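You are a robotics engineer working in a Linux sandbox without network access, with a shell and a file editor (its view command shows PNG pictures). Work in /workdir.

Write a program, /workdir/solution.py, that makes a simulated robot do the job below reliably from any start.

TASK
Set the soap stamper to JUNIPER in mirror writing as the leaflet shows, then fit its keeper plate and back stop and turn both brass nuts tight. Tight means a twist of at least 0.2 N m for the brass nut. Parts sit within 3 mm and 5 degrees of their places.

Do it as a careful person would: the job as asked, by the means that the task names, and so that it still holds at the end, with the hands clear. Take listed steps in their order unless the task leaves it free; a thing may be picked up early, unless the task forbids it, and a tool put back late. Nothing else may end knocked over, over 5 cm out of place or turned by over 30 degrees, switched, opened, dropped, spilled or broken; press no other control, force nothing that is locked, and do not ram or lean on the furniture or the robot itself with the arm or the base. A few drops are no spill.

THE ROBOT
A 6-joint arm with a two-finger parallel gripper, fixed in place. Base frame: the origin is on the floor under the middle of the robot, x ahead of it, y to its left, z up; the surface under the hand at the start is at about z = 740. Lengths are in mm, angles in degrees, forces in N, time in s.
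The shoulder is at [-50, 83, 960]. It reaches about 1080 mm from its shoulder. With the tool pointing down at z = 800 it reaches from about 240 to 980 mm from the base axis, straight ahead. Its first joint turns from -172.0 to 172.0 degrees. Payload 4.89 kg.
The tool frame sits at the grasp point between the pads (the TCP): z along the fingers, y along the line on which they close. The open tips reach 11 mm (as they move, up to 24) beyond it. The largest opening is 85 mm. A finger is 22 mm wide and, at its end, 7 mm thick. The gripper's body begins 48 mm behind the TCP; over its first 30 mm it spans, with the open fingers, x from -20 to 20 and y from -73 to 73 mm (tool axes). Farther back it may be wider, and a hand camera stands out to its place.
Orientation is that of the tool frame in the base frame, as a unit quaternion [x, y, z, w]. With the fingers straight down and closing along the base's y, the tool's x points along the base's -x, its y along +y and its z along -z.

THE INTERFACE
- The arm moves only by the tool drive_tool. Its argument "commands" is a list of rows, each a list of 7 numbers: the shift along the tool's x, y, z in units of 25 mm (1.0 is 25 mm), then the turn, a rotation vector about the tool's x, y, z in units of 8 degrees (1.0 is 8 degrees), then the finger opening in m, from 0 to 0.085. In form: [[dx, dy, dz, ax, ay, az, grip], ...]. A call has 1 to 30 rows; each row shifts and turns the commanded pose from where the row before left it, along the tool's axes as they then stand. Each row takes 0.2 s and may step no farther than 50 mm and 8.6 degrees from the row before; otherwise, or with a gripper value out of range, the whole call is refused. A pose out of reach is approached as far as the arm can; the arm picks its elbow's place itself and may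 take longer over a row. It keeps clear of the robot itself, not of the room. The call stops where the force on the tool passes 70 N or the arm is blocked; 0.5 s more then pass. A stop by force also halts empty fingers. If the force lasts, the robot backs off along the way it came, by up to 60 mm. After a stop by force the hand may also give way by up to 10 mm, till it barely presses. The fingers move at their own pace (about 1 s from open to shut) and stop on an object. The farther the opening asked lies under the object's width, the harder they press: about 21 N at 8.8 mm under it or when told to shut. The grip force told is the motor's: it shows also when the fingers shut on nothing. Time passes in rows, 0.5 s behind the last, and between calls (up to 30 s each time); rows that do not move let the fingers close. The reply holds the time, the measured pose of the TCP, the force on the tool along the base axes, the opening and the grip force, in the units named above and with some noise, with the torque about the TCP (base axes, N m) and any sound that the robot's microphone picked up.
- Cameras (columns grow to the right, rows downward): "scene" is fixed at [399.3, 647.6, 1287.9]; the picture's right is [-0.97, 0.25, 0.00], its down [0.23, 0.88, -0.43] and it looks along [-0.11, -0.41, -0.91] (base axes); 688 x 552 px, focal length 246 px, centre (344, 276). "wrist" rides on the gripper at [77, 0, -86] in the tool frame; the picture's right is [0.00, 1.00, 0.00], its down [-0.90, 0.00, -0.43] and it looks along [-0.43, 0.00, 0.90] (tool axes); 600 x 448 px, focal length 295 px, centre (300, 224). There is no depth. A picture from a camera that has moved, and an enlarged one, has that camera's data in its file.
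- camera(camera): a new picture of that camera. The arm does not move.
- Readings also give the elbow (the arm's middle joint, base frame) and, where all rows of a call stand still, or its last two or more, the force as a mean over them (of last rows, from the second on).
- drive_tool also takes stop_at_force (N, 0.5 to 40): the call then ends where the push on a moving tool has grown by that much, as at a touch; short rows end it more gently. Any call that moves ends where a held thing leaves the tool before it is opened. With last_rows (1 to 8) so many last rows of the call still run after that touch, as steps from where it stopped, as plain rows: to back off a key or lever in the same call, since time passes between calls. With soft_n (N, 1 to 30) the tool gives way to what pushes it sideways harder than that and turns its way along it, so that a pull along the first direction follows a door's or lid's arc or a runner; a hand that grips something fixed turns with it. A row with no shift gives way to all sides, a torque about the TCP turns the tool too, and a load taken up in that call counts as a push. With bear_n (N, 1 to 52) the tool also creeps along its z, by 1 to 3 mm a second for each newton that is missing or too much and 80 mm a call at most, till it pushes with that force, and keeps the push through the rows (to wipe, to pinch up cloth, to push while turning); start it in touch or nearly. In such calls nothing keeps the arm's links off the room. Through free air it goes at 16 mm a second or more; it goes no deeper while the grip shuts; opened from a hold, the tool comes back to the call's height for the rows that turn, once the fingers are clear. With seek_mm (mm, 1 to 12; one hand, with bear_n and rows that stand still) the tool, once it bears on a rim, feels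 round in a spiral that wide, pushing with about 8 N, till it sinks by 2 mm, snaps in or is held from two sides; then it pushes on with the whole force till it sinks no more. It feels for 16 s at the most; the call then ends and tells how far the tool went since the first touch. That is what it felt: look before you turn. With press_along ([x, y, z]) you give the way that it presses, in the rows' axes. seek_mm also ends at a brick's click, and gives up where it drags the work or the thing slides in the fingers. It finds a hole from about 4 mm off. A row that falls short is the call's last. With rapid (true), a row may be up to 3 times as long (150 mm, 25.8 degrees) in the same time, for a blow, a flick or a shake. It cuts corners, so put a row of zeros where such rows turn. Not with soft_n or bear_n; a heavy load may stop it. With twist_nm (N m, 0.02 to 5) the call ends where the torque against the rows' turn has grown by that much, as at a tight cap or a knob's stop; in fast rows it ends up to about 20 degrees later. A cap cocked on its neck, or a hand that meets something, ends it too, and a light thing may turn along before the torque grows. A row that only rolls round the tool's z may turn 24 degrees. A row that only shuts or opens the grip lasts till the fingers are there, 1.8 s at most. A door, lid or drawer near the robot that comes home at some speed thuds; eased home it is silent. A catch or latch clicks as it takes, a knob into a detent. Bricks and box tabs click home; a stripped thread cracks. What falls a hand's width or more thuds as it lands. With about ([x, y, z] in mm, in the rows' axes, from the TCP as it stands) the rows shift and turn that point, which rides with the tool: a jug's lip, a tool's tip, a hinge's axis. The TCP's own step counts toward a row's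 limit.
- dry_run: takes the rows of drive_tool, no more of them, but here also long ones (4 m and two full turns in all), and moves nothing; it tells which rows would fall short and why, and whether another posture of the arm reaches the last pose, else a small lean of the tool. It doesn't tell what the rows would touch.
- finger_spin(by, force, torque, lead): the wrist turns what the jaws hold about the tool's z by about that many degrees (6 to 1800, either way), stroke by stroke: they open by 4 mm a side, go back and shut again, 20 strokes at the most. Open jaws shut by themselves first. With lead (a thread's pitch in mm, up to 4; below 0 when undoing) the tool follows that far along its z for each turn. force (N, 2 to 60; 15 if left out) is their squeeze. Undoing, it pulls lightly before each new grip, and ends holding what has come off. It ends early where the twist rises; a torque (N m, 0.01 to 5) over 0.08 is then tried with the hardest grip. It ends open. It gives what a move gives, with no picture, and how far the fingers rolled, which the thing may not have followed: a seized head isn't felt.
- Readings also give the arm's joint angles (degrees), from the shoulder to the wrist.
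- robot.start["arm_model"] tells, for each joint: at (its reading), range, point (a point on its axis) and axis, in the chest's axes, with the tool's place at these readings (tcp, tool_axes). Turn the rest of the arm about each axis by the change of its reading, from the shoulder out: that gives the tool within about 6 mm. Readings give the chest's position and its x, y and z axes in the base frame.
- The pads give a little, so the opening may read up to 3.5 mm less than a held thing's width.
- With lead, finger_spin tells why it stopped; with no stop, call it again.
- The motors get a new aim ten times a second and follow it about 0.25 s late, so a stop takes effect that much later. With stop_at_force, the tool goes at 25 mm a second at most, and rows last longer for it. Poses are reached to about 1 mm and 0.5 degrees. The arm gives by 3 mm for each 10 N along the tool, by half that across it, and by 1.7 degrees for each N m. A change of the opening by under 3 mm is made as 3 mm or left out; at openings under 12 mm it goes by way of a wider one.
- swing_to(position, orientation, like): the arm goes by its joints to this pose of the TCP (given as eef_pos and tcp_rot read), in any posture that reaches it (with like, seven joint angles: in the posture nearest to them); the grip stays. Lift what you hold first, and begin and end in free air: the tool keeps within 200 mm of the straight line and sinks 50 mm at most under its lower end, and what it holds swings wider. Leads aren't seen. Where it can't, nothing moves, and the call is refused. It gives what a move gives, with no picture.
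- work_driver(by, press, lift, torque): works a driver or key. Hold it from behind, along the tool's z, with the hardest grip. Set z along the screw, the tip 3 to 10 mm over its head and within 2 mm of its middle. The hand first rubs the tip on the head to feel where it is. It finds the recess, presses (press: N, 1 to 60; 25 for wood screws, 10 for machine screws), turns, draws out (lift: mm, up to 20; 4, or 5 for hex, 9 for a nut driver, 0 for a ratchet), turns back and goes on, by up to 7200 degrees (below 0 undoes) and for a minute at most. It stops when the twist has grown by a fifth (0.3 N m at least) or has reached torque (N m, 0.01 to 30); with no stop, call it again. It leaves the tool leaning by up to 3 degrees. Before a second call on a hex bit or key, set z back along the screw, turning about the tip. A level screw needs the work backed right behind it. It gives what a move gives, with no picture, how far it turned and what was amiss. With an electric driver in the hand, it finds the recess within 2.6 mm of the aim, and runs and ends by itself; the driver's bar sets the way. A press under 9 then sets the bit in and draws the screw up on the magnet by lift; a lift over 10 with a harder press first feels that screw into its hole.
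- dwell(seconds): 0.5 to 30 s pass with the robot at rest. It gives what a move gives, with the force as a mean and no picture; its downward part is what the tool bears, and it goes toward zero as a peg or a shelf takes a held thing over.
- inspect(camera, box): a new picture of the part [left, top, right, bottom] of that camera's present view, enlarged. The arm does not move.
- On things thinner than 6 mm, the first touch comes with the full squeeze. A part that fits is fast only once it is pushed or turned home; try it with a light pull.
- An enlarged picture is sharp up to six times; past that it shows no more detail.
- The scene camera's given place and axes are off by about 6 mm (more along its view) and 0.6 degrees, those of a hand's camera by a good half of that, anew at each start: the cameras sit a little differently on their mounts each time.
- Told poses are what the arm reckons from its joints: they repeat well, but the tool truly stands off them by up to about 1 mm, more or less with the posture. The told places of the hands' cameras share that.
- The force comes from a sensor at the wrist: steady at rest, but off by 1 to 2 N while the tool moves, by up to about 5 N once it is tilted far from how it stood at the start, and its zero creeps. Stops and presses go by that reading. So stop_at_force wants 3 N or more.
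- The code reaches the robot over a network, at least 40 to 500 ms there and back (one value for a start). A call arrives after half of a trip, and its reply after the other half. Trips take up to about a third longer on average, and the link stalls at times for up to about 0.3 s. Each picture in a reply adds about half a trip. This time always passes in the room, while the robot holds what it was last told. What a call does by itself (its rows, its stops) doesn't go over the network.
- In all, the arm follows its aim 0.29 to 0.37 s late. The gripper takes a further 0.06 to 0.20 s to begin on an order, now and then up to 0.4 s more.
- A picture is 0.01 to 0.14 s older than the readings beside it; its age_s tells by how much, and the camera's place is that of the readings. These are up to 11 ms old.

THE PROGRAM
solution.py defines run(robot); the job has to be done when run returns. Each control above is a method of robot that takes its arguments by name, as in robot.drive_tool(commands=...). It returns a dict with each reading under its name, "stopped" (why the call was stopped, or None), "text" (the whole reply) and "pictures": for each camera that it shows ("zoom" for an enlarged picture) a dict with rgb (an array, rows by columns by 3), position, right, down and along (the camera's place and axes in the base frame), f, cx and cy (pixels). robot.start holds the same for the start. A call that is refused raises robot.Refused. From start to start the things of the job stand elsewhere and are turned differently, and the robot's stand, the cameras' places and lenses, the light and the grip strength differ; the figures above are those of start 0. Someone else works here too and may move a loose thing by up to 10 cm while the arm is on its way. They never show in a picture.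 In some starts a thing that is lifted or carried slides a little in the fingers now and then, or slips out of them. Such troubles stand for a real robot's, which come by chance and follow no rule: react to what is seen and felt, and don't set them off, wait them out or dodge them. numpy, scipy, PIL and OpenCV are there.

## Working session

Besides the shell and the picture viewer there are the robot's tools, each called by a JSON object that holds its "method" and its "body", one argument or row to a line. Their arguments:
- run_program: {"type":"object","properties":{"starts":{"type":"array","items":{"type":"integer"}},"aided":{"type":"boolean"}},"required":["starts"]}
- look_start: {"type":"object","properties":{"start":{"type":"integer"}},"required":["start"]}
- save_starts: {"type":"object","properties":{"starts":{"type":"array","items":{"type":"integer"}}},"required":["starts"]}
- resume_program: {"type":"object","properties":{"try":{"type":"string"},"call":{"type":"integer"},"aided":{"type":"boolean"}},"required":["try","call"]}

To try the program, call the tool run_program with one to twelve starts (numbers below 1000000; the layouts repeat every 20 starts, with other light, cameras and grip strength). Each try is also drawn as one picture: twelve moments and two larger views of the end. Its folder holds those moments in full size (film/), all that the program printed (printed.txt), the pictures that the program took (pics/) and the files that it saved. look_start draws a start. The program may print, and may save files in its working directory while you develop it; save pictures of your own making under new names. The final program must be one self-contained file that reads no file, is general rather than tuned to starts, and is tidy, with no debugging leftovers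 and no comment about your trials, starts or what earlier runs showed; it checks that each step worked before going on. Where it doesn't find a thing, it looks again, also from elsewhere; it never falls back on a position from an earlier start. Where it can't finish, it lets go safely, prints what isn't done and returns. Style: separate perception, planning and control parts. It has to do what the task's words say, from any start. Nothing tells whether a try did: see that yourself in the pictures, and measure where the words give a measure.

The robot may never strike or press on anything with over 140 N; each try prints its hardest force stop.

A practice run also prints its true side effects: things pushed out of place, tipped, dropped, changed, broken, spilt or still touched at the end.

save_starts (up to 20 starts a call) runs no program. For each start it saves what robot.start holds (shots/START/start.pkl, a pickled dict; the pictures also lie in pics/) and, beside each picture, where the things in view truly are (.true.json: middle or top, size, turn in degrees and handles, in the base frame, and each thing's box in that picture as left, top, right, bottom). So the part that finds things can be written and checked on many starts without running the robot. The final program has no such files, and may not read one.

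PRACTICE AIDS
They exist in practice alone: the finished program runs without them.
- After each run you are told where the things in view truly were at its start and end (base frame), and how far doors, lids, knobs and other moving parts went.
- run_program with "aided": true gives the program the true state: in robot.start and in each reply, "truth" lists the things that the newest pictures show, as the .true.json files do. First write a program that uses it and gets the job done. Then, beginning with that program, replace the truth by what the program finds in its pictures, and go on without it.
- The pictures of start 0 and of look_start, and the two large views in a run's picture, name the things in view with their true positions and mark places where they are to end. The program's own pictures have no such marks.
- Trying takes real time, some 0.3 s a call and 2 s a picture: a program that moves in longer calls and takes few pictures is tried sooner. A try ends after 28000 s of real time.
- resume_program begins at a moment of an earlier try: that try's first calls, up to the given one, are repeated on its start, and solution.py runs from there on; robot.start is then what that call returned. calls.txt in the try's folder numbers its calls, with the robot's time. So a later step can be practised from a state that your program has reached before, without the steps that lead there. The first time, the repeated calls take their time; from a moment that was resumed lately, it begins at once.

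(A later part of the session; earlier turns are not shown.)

View /workdir/pics/s1.png

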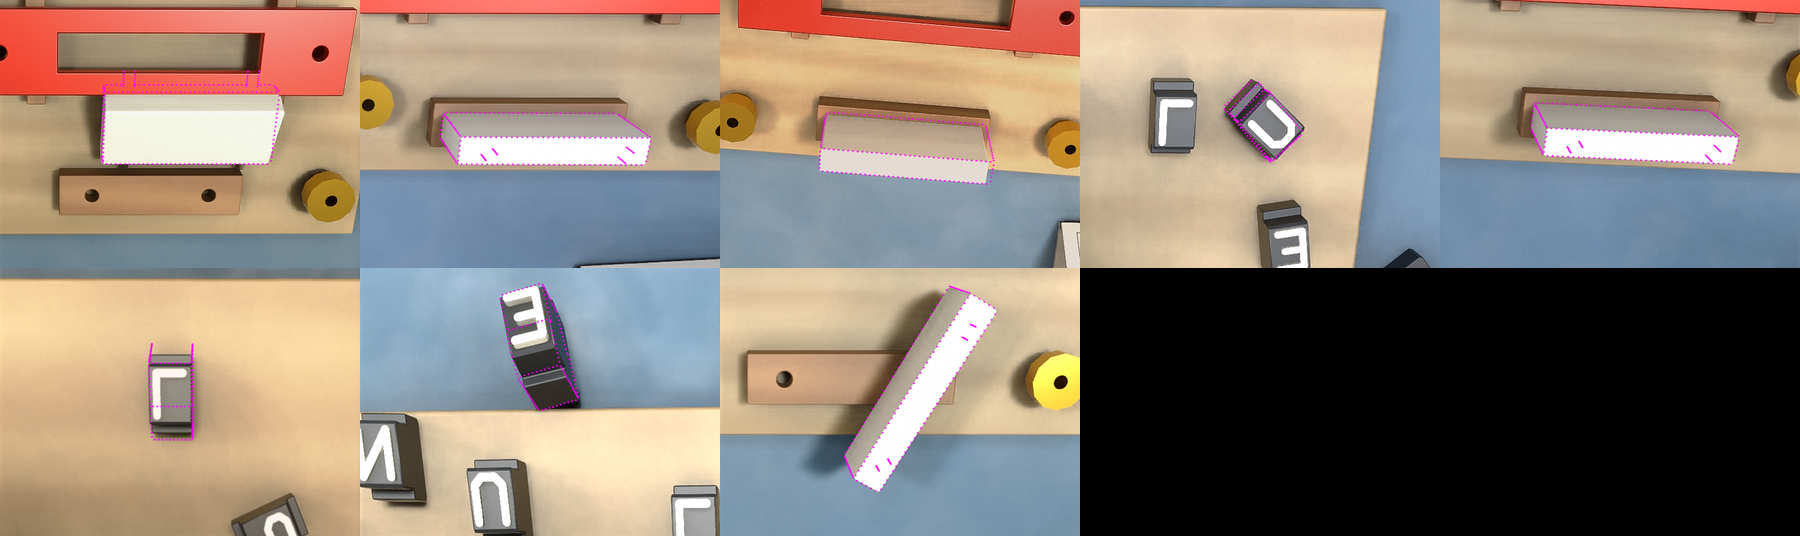

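```bash
cd /workdir && wc -l src/*.py dev/*.py
```

```text
   85 src/00_head.py
  266 src/10_shapes.py
  297 src/20_vision.py
  311 src/30_scene.py
   56 dev/base.py
   20 dev/c1.py
   18 dev/c2.py
   34 dev/c3.py
    7 dev/common.py
   10 dev/dsheet.py
   14 dev/e1.py
   25 dev/e2.py
   28 dev/e3.py
   26 dev/e4.py
   26 dev/e5.py
   23 dev/e6.py
   50 dev/m2.py
   27 dev/m3.py
   15 dev/m4.py
   42 dev/measure.py
    9 dev/sheet.py
   20 dev/util.py
 1409 total
```

```bash
cd /workdir && cat src/00_head.py src/10_shapes.py
```

```text
"""Set the soap stamper to JUNIPER, then fit its keeper plate, nuts and back stop.

The program has five parts: geometry, part models, perception, planning and
control, followed by the job itself. Lengths are in mm and angles in degrees;
a pose is a 4 x 4 matrix in the robot's base frame unless its name says otherwise.
"""
import itertools
import math

import cv2
import numpy as np
from scipy import ndimage
from scipy.spatial.transform import Rotation


# =============================================================================
# Geometry
# =============================================================================

X, Y, Z = np.eye(3)


def unit(v):
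    v = np.asarray(v, float)
    return v / (np.linalg.norm(v, axis=-1, keepdims=True) + 1e-12)


def pose(position=(0, 0, 0), axes=None):
    T = np.eye(4)
    T[:3, 3] = position
    if axes is not None:
        T[:3, :3] = axes
    return T


def shift(x=0.0, y=0.0, z=0.0):
    return pose((x, y, z))


def rotation(rotvec):
    """Rotation matrix of a rotation vector given in radians."""
    return cv2.Rodrigues(np.asarray(rotvec, float))[0]


def rotvec_of(R):
    return Rotation.from_matrix(R[:3, :3]).as_rotvec()


def turn(axis, degrees, about=(0, 0, 0)):
    R = rotation(unit(axis) * math.radians(degrees))
    return pose(np.asarray(about, float) - R @ about, R)


def inverse(T):
    return pose(-T[:3, :3].T @ T[:3, 3], T[:3, :3].T)


def apply(T, points):
    return np.asarray(points, float) @ T[:3, :3].T + T[:3, 3]


def lifted(T, height):
    return shift(z=height) @ T


def angle_between(a, b):
    return math.degrees(math.acos(np.clip(unit(a) @ unit(b), -1, 1)))


def gap_between(A, B):
    """Distance and angle between two poses."""
    cos = (np.trace(A[:3, :3].T @ B[:3, :3]) - 1) / 2
    return np.linalg.norm(A[:3, 3] - B[:3, 3]), math.degrees(math.acos(np.clip(cos, -1, 1)))


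def heading(v):
    return math.degrees(math.atan2(v[1], v[0]))


def swing(a, b, about=(0, 0, 0)):
    """The smallest turn that takes direction a to direction b."""
    axis = np.cross(a, b)
    return turn(axis if np.linalg.norm(axis) > 1e-9 else X, angle_between(a, b), about)


# =============================================================================
# Part models
# =============================================================================

def rectangle(x0, x1, y0, y1):
    return np.array([(x0, y0), (x1, y0), (x1, y1), (x0, y1)], float)


def circle(x, y, radius, sides=16):
    a = np.arange(sides) * 2 * math.pi / sides
    return np.c_[x + radius * np.cos(a), y + radius * np.sin(a)]


class Shape:
    """A rigid thing: the edges that show in pictures and the convex solids that it fills."""

    def __init__(self, name, spacing):
        self.name, self.spacing = name, spacing
        self.points, self.tangents, self.normal_a, self.normal_b = (np.zeros((0, 3)) for _ in range(4))
        self.outline_only = np.zeros(0, bool)
        self.solids = []        # (plane normals, plane offsets, corners)
        self.opaque = []        # those of the solids that hide what is behind them
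        self.corners = np.zeros((0, 3))

    def edge(self, p, q, normal_a, normal_b, outline_only=False):
        p, q = np.asarray(p, float), np.asarray(q, float)
        count = max(1, int(np.linalg.norm(q - p) / self.spacing + 0.37))
        along = (np.arange(count)[:, None] + 0.75) / (count + 0.5)
        self.points = np.vstack([self.points, p + along * (q - p)])
        self.tangents = np.vstack([self.tangents, np.tile(unit(q - p), (count, 1))])
        self.normal_a = np.vstack([self.normal_a, np.tile(normal_a, (count, 1))])
        self.normal_b = np.vstack([self.normal_b, np.tile(normal_b, (count, 1))])
        self.outline_only = np.r_[self.outline_only, np.full(count, outline_only)]

    def marking(self, outline, z, up=Z):
        """A flat outline, such as a label or the rim of a hole."""
        for p, q in zip(outline, np.roll(outline, -1, 0)):
            self.edge((*p, z), (*q, z), up, up)

    def extrusion(self, outline, z0, z1, frame=np.eye(3), round_side=False, ends=(True, True)):
        """The edges of a counter-clockwise outline drawn out along the frame's z."""
        following = np.roll(outline, -1, 0)
        sides = unit(np.c_[(following - outline)[:, ::-1] * (1, -1), np.zeros(len(outline))]) @ frame.T
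        for i, (p, q) in enumerate(zip(outline, following)):
            for z, way, wanted in zip((z0, z1), (-1, 1), ends):
                if wanted:
                    self.edge(frame @ (*p, z), frame @ (*q, z), sides[i], way * frame[:, 2])
            self.edge(frame @ (*p, z0), frame @ (*p, z1), sides[i - 1], sides[i], round_side)

    def solid(self, outline, z0, z1, opaque=True):
        sides = unit((np.roll(outline, -1, 0) - outline)[:, ::-1] * (1, -1))
        normals = np.vstack([np.c_[sides, np.zeros(len(sides))], -Z, Z])
        offsets = np.r_[(sides * outline).sum(1), -z0, z1]
        corners = np.array([(*p, z) for z in (z0, z1) for p in outline])
        self.solids.append((normals, offsets, corners))
        self.opaque += self.solids[-1:] if opaque else []
        self.corners = np.vstack([self.corners, corners])

    def prism(self, outline, z0, z1, **options):
        self.extrusion(outline, z0, z1, **options)
        self.solid(outline, z0, z1)

    def window(self, outer, inner, z0, z1):
        """A rectangular slab of half sizes `outer` with an opening of half sizes `inner`."""
        (a, b), (c, d) = outer, inner
        self.extrusion(rectangle(-a, a, -b, b), z0, z1)
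        self.marking(rectangle(-c, c, -d, d), z1)
        for part in ((-a, -c, -b, b), (c, a, -b, b), (-c, c, d, b), (-c, c, -b, -d)):
            self.solid(rectangle(*part), z0, z1)

    @property
    def middle(self):
        return (self.corners.max(0) + self.corners.min(0)) / 2

    @property
    def radius(self):
        return np.linalg.norm(self.corners - self.middle, axis=1).max()

    def lowest(self, T):
        return apply(T, self.corners)[:, 2].min()

    def hides(self, eye, points, skin=0.15):
        """Which points lie behind or inside this shape, seen from `eye` (all in the shape's frame)."""
        rays = points - eye
        hidden = np.zeros(rays.shape[:-1], bool)
        for normals, offsets, _ in self.opaque:
            rate = rays @ normals.T
            crossing = (offsets - skin - eye @ normals.T) / np.where(np.abs(rate) < 1e-9, 1e-9, rate)
            enter = np.where(rate < -1e-9, crossing, 0).max(-1)
            leave = np.where(rate >= -1e-9, crossing, 1).min(-1)
            hidden |= enter < np.minimum(leave, 1)
        return hidden

    def distance(self, points):
        """A lower bound of each point's distance from the shape; below zero inside it."""
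        return np.min([(points @ normals.T - offsets).max(-1) for normals, offsets, _ in self.solids], axis=0)


# The bed's frame has x along the row of letters, y towards the back stop and z
# up from the table. Each part's frame has the same axes when the part is in
# place, and its origin in the middle of its underside.
WORD = "JUNIPER"
BED_TOP, FRAME_TOP, STUD_TOP = 12.0, 26.0, 45.0
POCKET_END, POCKET_SIDE = 50.1, 12.6
STUD_X = 80.0
PEG_X, PEG_LENGTH, STOP_Y = 32.0, 10.0, 37.0
BLOCK_WIDTH, BLOCK_DEPTH, NECK_DEPTH, SHOULDER_TOP, NECK_TOP, BLOCK_TOP = 14.0, 24.0, 18.0, 13.5, 25.0, 27.0
PLATE_WIDTH, PLATE_THICKNESS = 44.0, 6.0
NUT_WIDTH, COLLAR_TOP, NUT_TOP, THREAD_PITCH = 25.4, 8.0, 19.0, 1.0
STOP_LENGTH, STOP_THICKNESS, STOP_TOP = 90.0, 14.0, 50.0
BOARD_TOP, RACK_TOP = 9.0, 21.0
LEAFLET_WIDTH, LEAFLET_LENGTH, LEAFLET_SLOPE = 420.0, 297.0, 63.0
BEVEL = 0.2     # rounded edges show this much inside the true ones

# The type face as strokes on a 4 x 6 grid, in ordinary writing.
BOWL = [(0, 0), (0, 6), (2.9, 6), (4, 5.2), (4, 3.4), (2.9, 2.6), (0, 2.6)]
STROKES = {
    "J": [[(3.6, 6), (3.6, 1.15), (2.6, 0), (1.1, 0), (0.15, 1.15), (0.15, 1.8)]],
    "U": [[(0, 6), (0, 1.1), (1.1, 0), (2.9, 0), (4, 1.1), (4, 6)]],
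    "N": [[(0, 0), (0, 6), (4, 0), (4, 6)]],
    "I": [[(2, 0), (2, 6)], [(0.8, 0), (3.2, 0)], [(0.8, 6), (3.2, 6)]],
    "P": [BOWL],
    "E": [[(4, 6), (0, 6), (0, 0), (4, 0)], [(0, 3), (3, 3)]],
    "R": [BOWL, [(2, 2.6), (4, 0)]],
    "A": [[(0, 0), (2, 6), (4, 0)], [(0.7, 1.9), (3.3, 1.9)]],
    "L": [[(0, 6), (0, 0), (4, 0)]],
    "T": [[(0, 6), (4, 6)], [(2, 0), (2, 6)]],
}
SAME_UPSIDE_DOWN = "NI"


def glyph(letter, per_mm):
    """The mirrored letter as it shows on a block's 14 x 18 mm face; rows run along the block's y."""
    fine = 20
    canvas = np.zeros((18 * fine, 14 * fine), np.uint8)
    for stroke in STROKES[letter]:
        places = (np.array(stroke) - (2, 3)) * (-2.125, 2.083) + (7, 9)
        cv2.polylines(canvas, [np.round(places * fine - 0.5).astype(np.int32)], False, 255, int(2.55 * fine))
    return cv2.resize(canvas, (14 * per_mm, 18 * per_mm), interpolation=cv2.INTER_AREA)


def block_shape(letter=None):
    shape = Shape("block", 1.3)
    w, b, n = BLOCK_WIDTH / 2, BLOCK_DEPTH / 2, NECK_DEPTH / 2
    half = np.array([(b, 2 * BEVEL), (b, SHOULDER_TOP), (n, SHOULDER_TOP), (n, NECK_TOP)]) - BEVEL
    shape.extrusion(np.vstack([half, half[::-1] * (-1, 1)]), BEVEL - w, w - BEVEL, frame=np.column_stack([Y, Z, X]))
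    shape.solid(rectangle(BEVEL - w, w - BEVEL, BEVEL - b, b - BEVEL), 0, SHOULDER_TOP - BEVEL)
    shape.solid(rectangle(BEVEL - w, w - BEVEL, BEVEL - n, n - BEVEL), SHOULDER_TOP - 1, NECK_TOP - BEVEL)
    shape.solid(rectangle(-5.5, 5.5, -7.5, 7.5), NECK_TOP, BLOCK_TOP, opaque=False)
    if letter:
        for contour in cv2.findContours(glyph(letter, 20), cv2.RETR_LIST, cv2.CHAIN_APPROX_NONE)[0]:
            shape.marking((cv2.approxPolyDP(contour, 2.5, True)[:, 0] + 0.5) / 20 - (7, 9), BLOCK_TOP)
    return shape


def bed_shape():
    shape = Shape("bed", 3.0)
    shape.prism(rectangle(-110, 110, -50, 50), 0, BED_TOP)
    shape.window((95 - BEVEL, 22 - BEVEL), (POCKET_END, POCKET_SIDE), BED_TOP, FRAME_TOP)
    shape.marking(rectangle(-60, 60, -43, -31), BED_TOP + 0.2)
    for side in (-1, 1):
        shape.prism(circle(side * STUD_X, 0, 3, 12), FRAME_TOP, STUD_TOP - 1, round_side=True, ends=(True, False))
        shape.marking(circle(side * PEG_X, STOP_Y, 3.55), BED_TOP)
    return shape


def plate_shape():
    shape = Shape("keeper plate", 2.5)
    shape.window((95 - BEVEL, PLATE_WIDTH / 2 - BEVEL), (50, 10), BEVEL, PLATE_THICKNESS - BEVEL)
    for side in (-1, 1):
        shape.marking(circle(side * STUD_X, 0, 3.85), PLATE_THICKNESS - BEVEL)
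    return shape


def nut_shape():
    shape = Shape("nut", 2.0)
    shape.prism(circle(0, 0, NUT_WIDTH / 2, 32), COLLAR_TOP, NUT_TOP, round_side=True)
    shape.prism(circle(0, 0, 9.5, 24), 0, COLLAR_TOP, round_side=True, ends=(True, False))
    shape.marking(circle(0, 0, 3.1, 12), NUT_TOP)
    shape.marking(circle(0, 0, 3.1, 12), 0, up=-Z)
    return shape


def stop_shape():
    shape = Shape("back stop", 2.5)
    a, b = STOP_LENGTH / 2 - BEVEL, STOP_THICKNESS / 2 - BEVEL
    shape.prism(rectangle(-a, a, -b, b), PEG_LENGTH + BEVEL, STOP_TOP - BEVEL)
    shape.spacing = 1.5
    for side in (-1, 1):
        shape.prism(circle(side * PEG_X, 0, 2.9, 12), 0, PEG_LENGTH, round_side=True, ends=(False, False))
    return shape


def board_shape(racks):
    shape = Shape("fittings board" if racks else "type board", 4.0)
    shape.prism(rectangle(-119.6, 119.6, -69.6, 69.6), 0, BOARD_TOP - BEVEL)
    if racks:
        for outline in ((-67, -57, -68, -12), (57, 67, -68, -12), (-50, 50, 30, 50)):
            shape.prism(rectangle(*outline), BOARD_TOP, RACK_TOP - BEVEL)
    return shape


def leaflet_shape():
    """In the frame of the sheet itself: y up its slope, z out of its face, with the stand behind."""
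    shape = Shape("leaflet", 8.0)
    outline = rectangle(-LEAFLET_WIDTH / 2, LEAFLET_WIDTH / 2, 0, LEAFLET_LENGTH)
    shape.marking(outline, 0)
    shape.solid(outline, -12, 0)
    shape.solid(rectangle(-LEAFLET_WIDTH / 2, LEAFLET_WIDTH / 2, 0, 0.7 * LEAFLET_LENGTH), -150, 0, opaque=False)
    return shape


BLOCK, BED, PLATE, NUT, STOP = block_shape(), bed_shape(), plate_shape(), nut_shape(), stop_shape()
LETTERED = {letter: block_shape(letter) for letter in STROKES}
TYPE_BOARD, FITTINGS_BOARD, LEAFLET = board_shape(False), board_shape(True), leaflet_shape()


def fingertip(opening):
    """How far the tips reach beyond the TCP; the fingers swing forward as they shut."""
    return math.sqrt(57.5 ** 2 - (opening / 2 - 5.6) ** 2) - 33.0


def hand_boxes(opening):
    """The gripper as boxes (x0, x1, y0, y1, z0, z1) in the tool frame: fingers first, then the rest."""
    g, tip = opening / 2, fingertip(opening)
    finger = [(-11, 11, g, g + 7.5, tip - 38, tip),
              (-7.5, 7.5, g + 7.5, g + 14, tip - 38, tip - 4),
              (-18, 18, g - 1, g + 33, tip - 56, tip - 38),
              (-20, 20, g - 6, max(70, g + 33), -100, tip - 56)]
    fingers = [(x0, x1, *sorted((side * y0, side * y1)), z0, z1) for x0, x1, y0, y1, z0, z1 in finger for side in (-1, 1)]
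    return fingers + [(-20, 20, -42, 42, -100, -48), (-55, -28, -15, 15, -125, -83),
                      (38, 70, -6, 6, -128, -102), (64, 101, -16, 16, -118, -82)]


def hand_shape(opening):
    """The parts of the gripper that the wrist camera sees."""
    shape = Shape("hand", 0)
    for x0, x1, y0, y1, z0, z1 in hand_boxes(opening)[:9]:
        shape.solid(rectangle(x0, x1, y0, y1), z0, z1)
    return shape


class Thing:
    """Something on the table and what is known of it."""

    def __init__(self, shape, T, letter=None):
        self.kind, self.pose, self.letter = shape, T, letter
        self.fitted = False         # whether it has been put in its place on the bed

    @property
    def shape(self):
        return LETTERED.get(self.letter, self.kind)

    @property
    def name(self):
        return f"block {self.letter}" if self.letter else self.kind.name

    @property
    def middle(self):
        return apply(self.pose, self.kind.middle)

    @property
    def tilt(self):
        return angle_between(self.pose[:3, 2], Z)
```

```bash
cd /workdir && cat src/20_vision.py
```

```text
# =============================================================================
# Perception: pictures and model fitting
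# =============================================================================

def camera_pose(picture):
    axes = np.column_stack([picture[key] for key in ("right", "down", "along")])
    u, _, vt = np.linalg.svd(axes)
    return pose(picture["position"], u @ vt)


def widened(mask, pixels):
    """A mask grown by so many pixels; below zero it shrinks."""
    disc = cv2.getStructuringElement(cv2.MORPH_ELLIPSE, (2 * round(abs(pixels)) + 1,) * 2)
    return (cv2.dilate if pixels >= 0 else cv2.erode)(mask.astype(np.uint8), disc) > 0


def gradients(image):
    """Strength, relative to the brightness around, and direction (radians) of a colour image's edges."""
    gx, gy = (cv2.Sobel(image, cv2.CV_32F, *order, scale=1 / 8) for order in ((1, 0), (0, 1)))
    xx, yy, xy = (gx * gx).sum(2), (gy * gy).sum(2), (gx * gy).sum(2)
    return np.sqrt(xx + yy) / (cv2.blur(image.mean(2), (7, 7)) + 25), 0.5 * np.arctan2(2 * xy, xx - yy)


class Mount:
    """Where the wrist camera sits on the tool: as told, and the error of that."""

    def __init__(self, told):
        self.told = told
        self.error = np.eye(4)

    @property
    def true(self):
        return self.told @ self.error


class Camera:
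    """A pinhole camera on the tool."""

    def __init__(self, tool, mount, f, centre, size):
        self.tool, self.mount, self.f, self.centre, self.size = tool, mount, f, np.array(centre, float), size

    @property
    def pose(self):
        return self.tool @ self.mount.true

    @property
    def eye(self):
        return self.pose[:3, 3]

    def project(self, points):
        local = apply(inverse(self.pose), points)
        return self.centre + self.f * local[..., :2] / np.maximum(local[..., 2:], 1.0)

    def scale_at(self, point):
        """Pixels per mm at a point."""
        return self.f / max(apply(inverse(self.pose), point)[2], 1.0)

    def on_plane(self, pixels, height):
        """Where the rays through pixels meet a level plane."""
        flat = (np.asarray(pixels, float) - self.centre) / self.f
        rays = np.concatenate([flat, np.ones_like(flat[..., :1])], -1) @ self.pose[:3, :3].T
        return self.eye + rays * (height - self.eye[2]) / np.minimum(rays[..., 2:], -1e-3)

    def inside(self, pixels, margin=0):
        return ((pixels >= margin) & (pixels <= np.array(self.size) - 1 - margin)).all(-1)


class View(Camera):
    """A picture of the wrist camera."""

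    def __init__(self, picture, mount, screens=()):
        self.rgb = np.asarray(picture["rgb"], np.uint8)
        super().__init__(camera_pose(picture) @ inverse(mount.told), mount, picture["f"],
                         (picture["cx"] - 0.5, picture["cy"] - 0.5), self.rgb.shape[1::-1])
        self.smooth = cv2.GaussianBlur(self.rgb.astype(np.float32), (0, 0), 0.8)
        self.screens = [(shape, self.tool @ T) for shape, T in screens]     # the hand's own parts

    def sample(self, pixels):
        flat = np.asarray(pixels, np.float32).reshape(len(pixels), -1, 2)
        values = cv2.remap(self.smooth, flat, None, cv2.INTER_LINEAR, borderMode=cv2.BORDER_REPLICATE)
        return values.reshape(*np.shape(pixels)[:-1], 3)

    def silhouette(self, items, grow=0):
        """The pixels that (shape, pose) pairs cover, widened by `grow` pixels."""
        mask = np.zeros(self.rgb.shape[:2], np.uint8)
        for shape, T in items:
            for _, _, corners in shape.solids:
                pixels = np.clip(self.project(apply(T, corners)), -20000, 20000)
                cv2.fillConvexPoly(mask, cv2.convexHull(np.round(pixels).astype(np.int32)), 1)
        return widened(mask, grow)


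def facing_edges(shape, eye):
    """Which edge points an eye sees (shape's frame), and which lie on an outline."""
    sight = eye - shape.points
    a, b = (sight * shape.normal_a).sum(-1) > 0, (sight * shape.normal_b).sum(-1) > 0
    return np.where(shape.outline_only, a != b, a | b) & ~shape.hides(eye, shape.points), a != b


def visible_edges(shape, T, view, screens=()):
    """Indices, places, pixels and picture normals of the edge points that a view shows."""
    index = np.flatnonzero(facing_edges(shape, apply(inverse(T), view.eye))[0])
    points = apply(T, shape.points[index])
    pixels = view.project(points)
    step = view.project(points + 0.1 * shape.tangents[index] @ T[:3, :3].T) - pixels
    keep = view.inside(pixels, 4) & (np.linalg.norm(step, axis=1) > 0.02 * view.scale_at(T[:3, 3]))
    for other, place in (*view.screens, *screens):
        back = inverse(place)
        keep &= ~other.hides(apply(back, view.eye), apply(back, points))
    return index[keep], points[keep], pixels[keep], unit(step[keep])[:, ::-1] * (1, -1)


def find_edges(view, pixels, normals, reach):
    """Offset along each normal to the likeliest edge within `reach` pixels, and its strength (0 to 1)."""
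    half = int(math.ceil(reach)) + 2
    across = np.arange(-half, half + 1.0)
    sideways = normals[:, None, None, ::-1] * (1, -1) * np.array([-1.5, 0, 1.5])[:, None]
    colours = view.sample(pixels[:, None, None] + normals[:, None, None] * across[:, None, None] + sideways).mean(2)
    slope = np.linalg.norm(colours[:, 2:] - colours[:, :-2], axis=2) / 2
    slope /= colours.mean((1, 2))[:, None] + 25
    left, middle, right = slope[:, :-2], slope[:, 1:-1], slope[:, 2:]
    strength = np.clip((middle - 0.012) / 0.06, 0, 1)
    merit = (strength + 0.5 * middle) * np.exp(-0.7 * (across[2:-2] / reach) ** 2)
    merit *= (middle >= left) & (middle > right)
    best = merit.argmax(1)
    rows = np.arange(len(pixels))
    left, middle, right = left[rows, best], middle[rows, best], right[rows, best]
    offset = across[2:-2][best] + np.clip(0.5 * (right - left) / (2 * middle - left - right + 1e-9), -0.5, 0.5)
    return offset, strength[rows, best] * (merit[rows, best] > 0)


class Fit:
    """A shape's pose, and how well the pictures bear it out.

    `score` is the share of the visible edges that are found where they should
    be; `evidence` also grows with the number of them.
    """

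    def __init__(self, shape, T, views, screens=(), slides=None):
        self.shape, self.pose = shape, T
        self.slides = np.zeros((len(views), 2)) if slides is None else slides
        hits = [np.zeros(0)]
        for view, slide in zip(views, self.slides):
            _, _, pixels, normals = visible_edges(shape, T, view, screens)
            if len(pixels) >= 6:
                tolerance = max(1.0, 0.4 * view.scale_at(T[:3, 3]))
                offset, strength = find_edges(view, pixels + slide, normals, 2 * tolerance)
                hits.append(np.sqrt(strength) * np.exp(-0.5 * (offset / tolerance) ** 2))
        hits = np.concatenate(hits)
        self.score = hits.sum() / max(len(hits), 20)
        self.evidence = (hits - 0.35).sum()

    @property
    def middle(self):
        return apply(self.pose, self.shape.middle)


FREE = (30, 30, 30, 30, 30, 30)
RESTING = (30, 30, 0.3, 0.2, 0.2, 30)


def fit(shape, T, views, reach=(3.0, 1.5, 0.7), spread=FREE, frame=np.eye(3), screens=(), slide=0.5, mount=None):
    """Align a shape's edges with those in the views, starting from pose T.

    `reach` lists the search distances of successive passes. `spread` says how
    far the pose may stray from T along and about the axes of `frame`. Each view
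    may slide by about `slide`, which absorbs the arm's own error. With `mount`,
    the camera's mounting error is solved for as well.
    """
    start, middle = T, shape.middle
    size = 12 + 2 * len(views)
    slides = np.zeros((len(views), 2))
    scales = [view.scale_at(apply(T, middle)) for view in views]
    stiffness = np.r_[np.array(spread[:3], float), np.radians(spread[3:]),
                      np.array([4, 4, 4, 0.01, 0.01, 0.01]) * (1 if mount else 1e-6),
                      np.repeat(scales, 2) * (slide if len(views) > 1 else 1e-6)] ** -2.0
    for distance in np.repeat(reach, 2):
        centre = apply(T, middle)
        rows, errors, weights, widths = [], [], [], []
        for k, view in enumerate(views):
            _, points, pixels, normals = visible_edges(shape, T, view, screens)
            if len(points) < 6:
                continue
            window = max(2.0, distance * scales[k])
            offset, strength = find_edges(view, pixels + slides[k], normals, window)
            local = apply(inverse(view.pose), points)
            pull = np.c_[normals, -(normals * local[:, :2]).sum(1) / local[:, 2]] * view.f / local[:, 2:]
            world = pull @ view.pose[:3, :3].T
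            J = np.zeros((len(points), size))
            J[:, :3], J[:, 3:6] = world @ frame, np.cross(points - centre, world) @ frame
            J[:, 6:9], J[:, 9:12] = -pull, -np.cross(local, pull)
            J[:, 12 + 2 * k:14 + 2 * k] = normals
            rows.append(J)
            errors.append(offset)
            weights.append(strength * min(1.0, 150 / len(points)))
            widths.append(np.full(len(points), 0.35 * window))
        if not rows:
            break
        J, errors, weights, widths = (np.concatenate(part) for part in (rows, errors, weights, widths))
        error = mount.error if mount else np.eye(4)
        strayed = np.r_[(centre - apply(start, middle)) @ frame, rotvec_of(T[:3, :3] @ start[:3, :3].T) @ frame,
                        error[:3, 3], rotvec_of(error), slides.ravel()]
        step = np.zeros(size)
        for loosen in (2.0, 1.4, 1.0, 1.0):
            w = weights / (1 + ((errors - J @ step) / (loosen * widths)) ** 2) ** 2 / (2 * widths) ** 2
            step = np.linalg.solve(J.T @ (w[:, None] * J) + np.diag(stiffness), J.T @ (w * errors) - stiffness * strayed)
        R = rotation(frame @ step[3:6])
        T = pose(centre + frame @ step[:3] - R @ centre, R) @ T
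        slides += step[12:].reshape(-1, 2)
        if mount:
            mount.error = mount.error @ pose(step[6:9], rotation(step[9:12]))
    return Fit(shape, T, views, screens, slides)


def match_turns(shape, turns, middles, view, radius, screens=()):
    """Slide the shape's edges over a view, for each of many orientations.

    Returns for each orientation the best merit and the pixel of the shape's middle there.
    """
    near = middles.mean(0)
    cell = max(shape.radius / 20, 1.2 / view.scale_at(near))
    step = cell * view.scale_at(near)
    play = int(math.ceil(radius / cell))
    half = play + int(1.6 * shape.radius / cell) + 4
    origin = view.project(near) - half * step
    warp = np.c_[np.eye(2) * step, origin]

    def coarse(image, **border):
        return cv2.warpAffine(image, warp, (2 * half + 1,) * 2, flags=cv2.INTER_LINEAR | cv2.WARP_INVERSE_MAP, **border)

    slope, direction = gradients(coarse(cv2.GaussianBlur(view.smooth, (0, 0), 0.35 * step), borderMode=cv2.BORDER_REPLICATE))
    square = np.ones((3, 3), np.uint8)
    strength = np.sqrt(np.clip((slope - 0.02) / 0.12, 0, 1)) * slope / (cv2.dilate(slope, square) + 1e-6)
    clear = coarse((~view.silhouette([*view.screens, *screens], 2)).astype(np.float32)) > 0.5
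    maps = []
    for k in range(8):
        response = (strength * np.cos(direction - k * math.pi / 8) ** 6).astype(np.float32)
        maps.append(np.where(clear, 0.5 * (response + cv2.dilate(response, square)) - 0.3, 0))
    windows = np.lib.stride_tricks.sliding_window_view(np.array(maps), (2 * play + 1,) * 2, axis=(1, 2))

    merits, pixels = [], []
    for first in range(0, len(turns), 100):
        R, middle = turns[first:first + 100], middles[first:first + 100, None]
        seen, outline = facing_edges(shape, (view.eye - middle) @ R + shape.middle)
        points = (shape.points - shape.middle) @ R.transpose(0, 2, 1) + middle
        places = view.project(points)
        along = view.project(points + shape.tangents @ R.transpose(0, 2, 1)) - places
        bins = np.round(np.arctan2(along[..., 0], -along[..., 1]) * 8 / math.pi).astype(int) % 8
        cells = np.clip(np.round((places - origin) / step).astype(int) - play, 0, windows.shape[1] - 1)
        weights = np.linalg.norm(along, axis=-1) * np.where(outline, 1.0, 0.7) / view.scale_at(near)
        for i, keep in enumerate(seen):
            total = np.tensordot(weights[i, keep], windows[bins[i, keep], cells[i, keep, 1], cells[i, keep, 0]], 1)
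            row, column = np.unravel_index(total.argmax(), total.shape)
            merits.append(total[row, column])
            pixels.append(view.project(middle[i, 0]) + (np.array([column, row]) - play) * step)
    return np.array(merits), np.array(pixels)


def triangulate(views, pixels):
    """The points nearest to the rays through each view's pixels, and by how much the rays miss them."""
    rays = [unit(view.on_plane(px, view.eye[2] - 100) - view.eye) for view, px in zip(views, pixels)]
    across = [np.eye(3) - ray[:, :, None] * ray[:, None] for ray in rays]
    points = np.linalg.solve(sum(across), sum(A @ view.eye for A, view in zip(across, views))[..., None])[..., 0]
    return points, sum(np.linalg.norm(A @ (points - view.eye)[..., None], axis=(1, 2)) for A, view in zip(across, views))


def search(shape, turns, near, floor, views, radius, screens=(), keep=5):
    """The likeliest poses of a shape near a point, given candidate orientations.

    With one view the shape is taken to rest at height `floor`; two give its height.
    """
    drops = -((shape.corners - shape.middle) @ turns[:, 2].T).min(0)
    middles = np.c_[np.tile(near[:2], (len(turns), 1)), floor + drops]
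    merits, pixels = zip(*(match_turns(shape, turns, middles, view, radius, screens) for view in views))
    if len(views) == 1:
        merits = merits[0]
        middles = np.array([views[0].on_plane(px, z) for px, z in zip(pixels[0], middles[:, 2])])
    else:
        middles, miss = triangulate(views, pixels)
        merits = sum(merits) / (1 + (miss / (0.2 * shape.radius)) ** 2)
    found = []
    for i in np.argsort(-merits)[:20 * keep]:
        T = pose(middles[i] - turns[i] @ shape.middle, turns[i])
        if all(difference(shape, T, other) > 0.25 * shape.radius for other in found):
            found.append(T)
    return found[:keep]


def difference(shape, A, B):
    """How far a shape's corners lie apart in two poses, allowing for its symmetry."""
    if shape is NUT:
        axis = np.array([(0, 0, -8.0), (0, 0, 26.0)])
        return np.linalg.norm(apply(A, axis) - apply(B, axis), axis=1).max()
    twins = (0,) if shape is BED or shape is FITTINGS_BOARD else (0, 180)
    return min(np.linalg.norm(apply(A, shape.corners) - apply(B @ turn(Z, a), shape.corners), axis=1).max() for a in twins)
```

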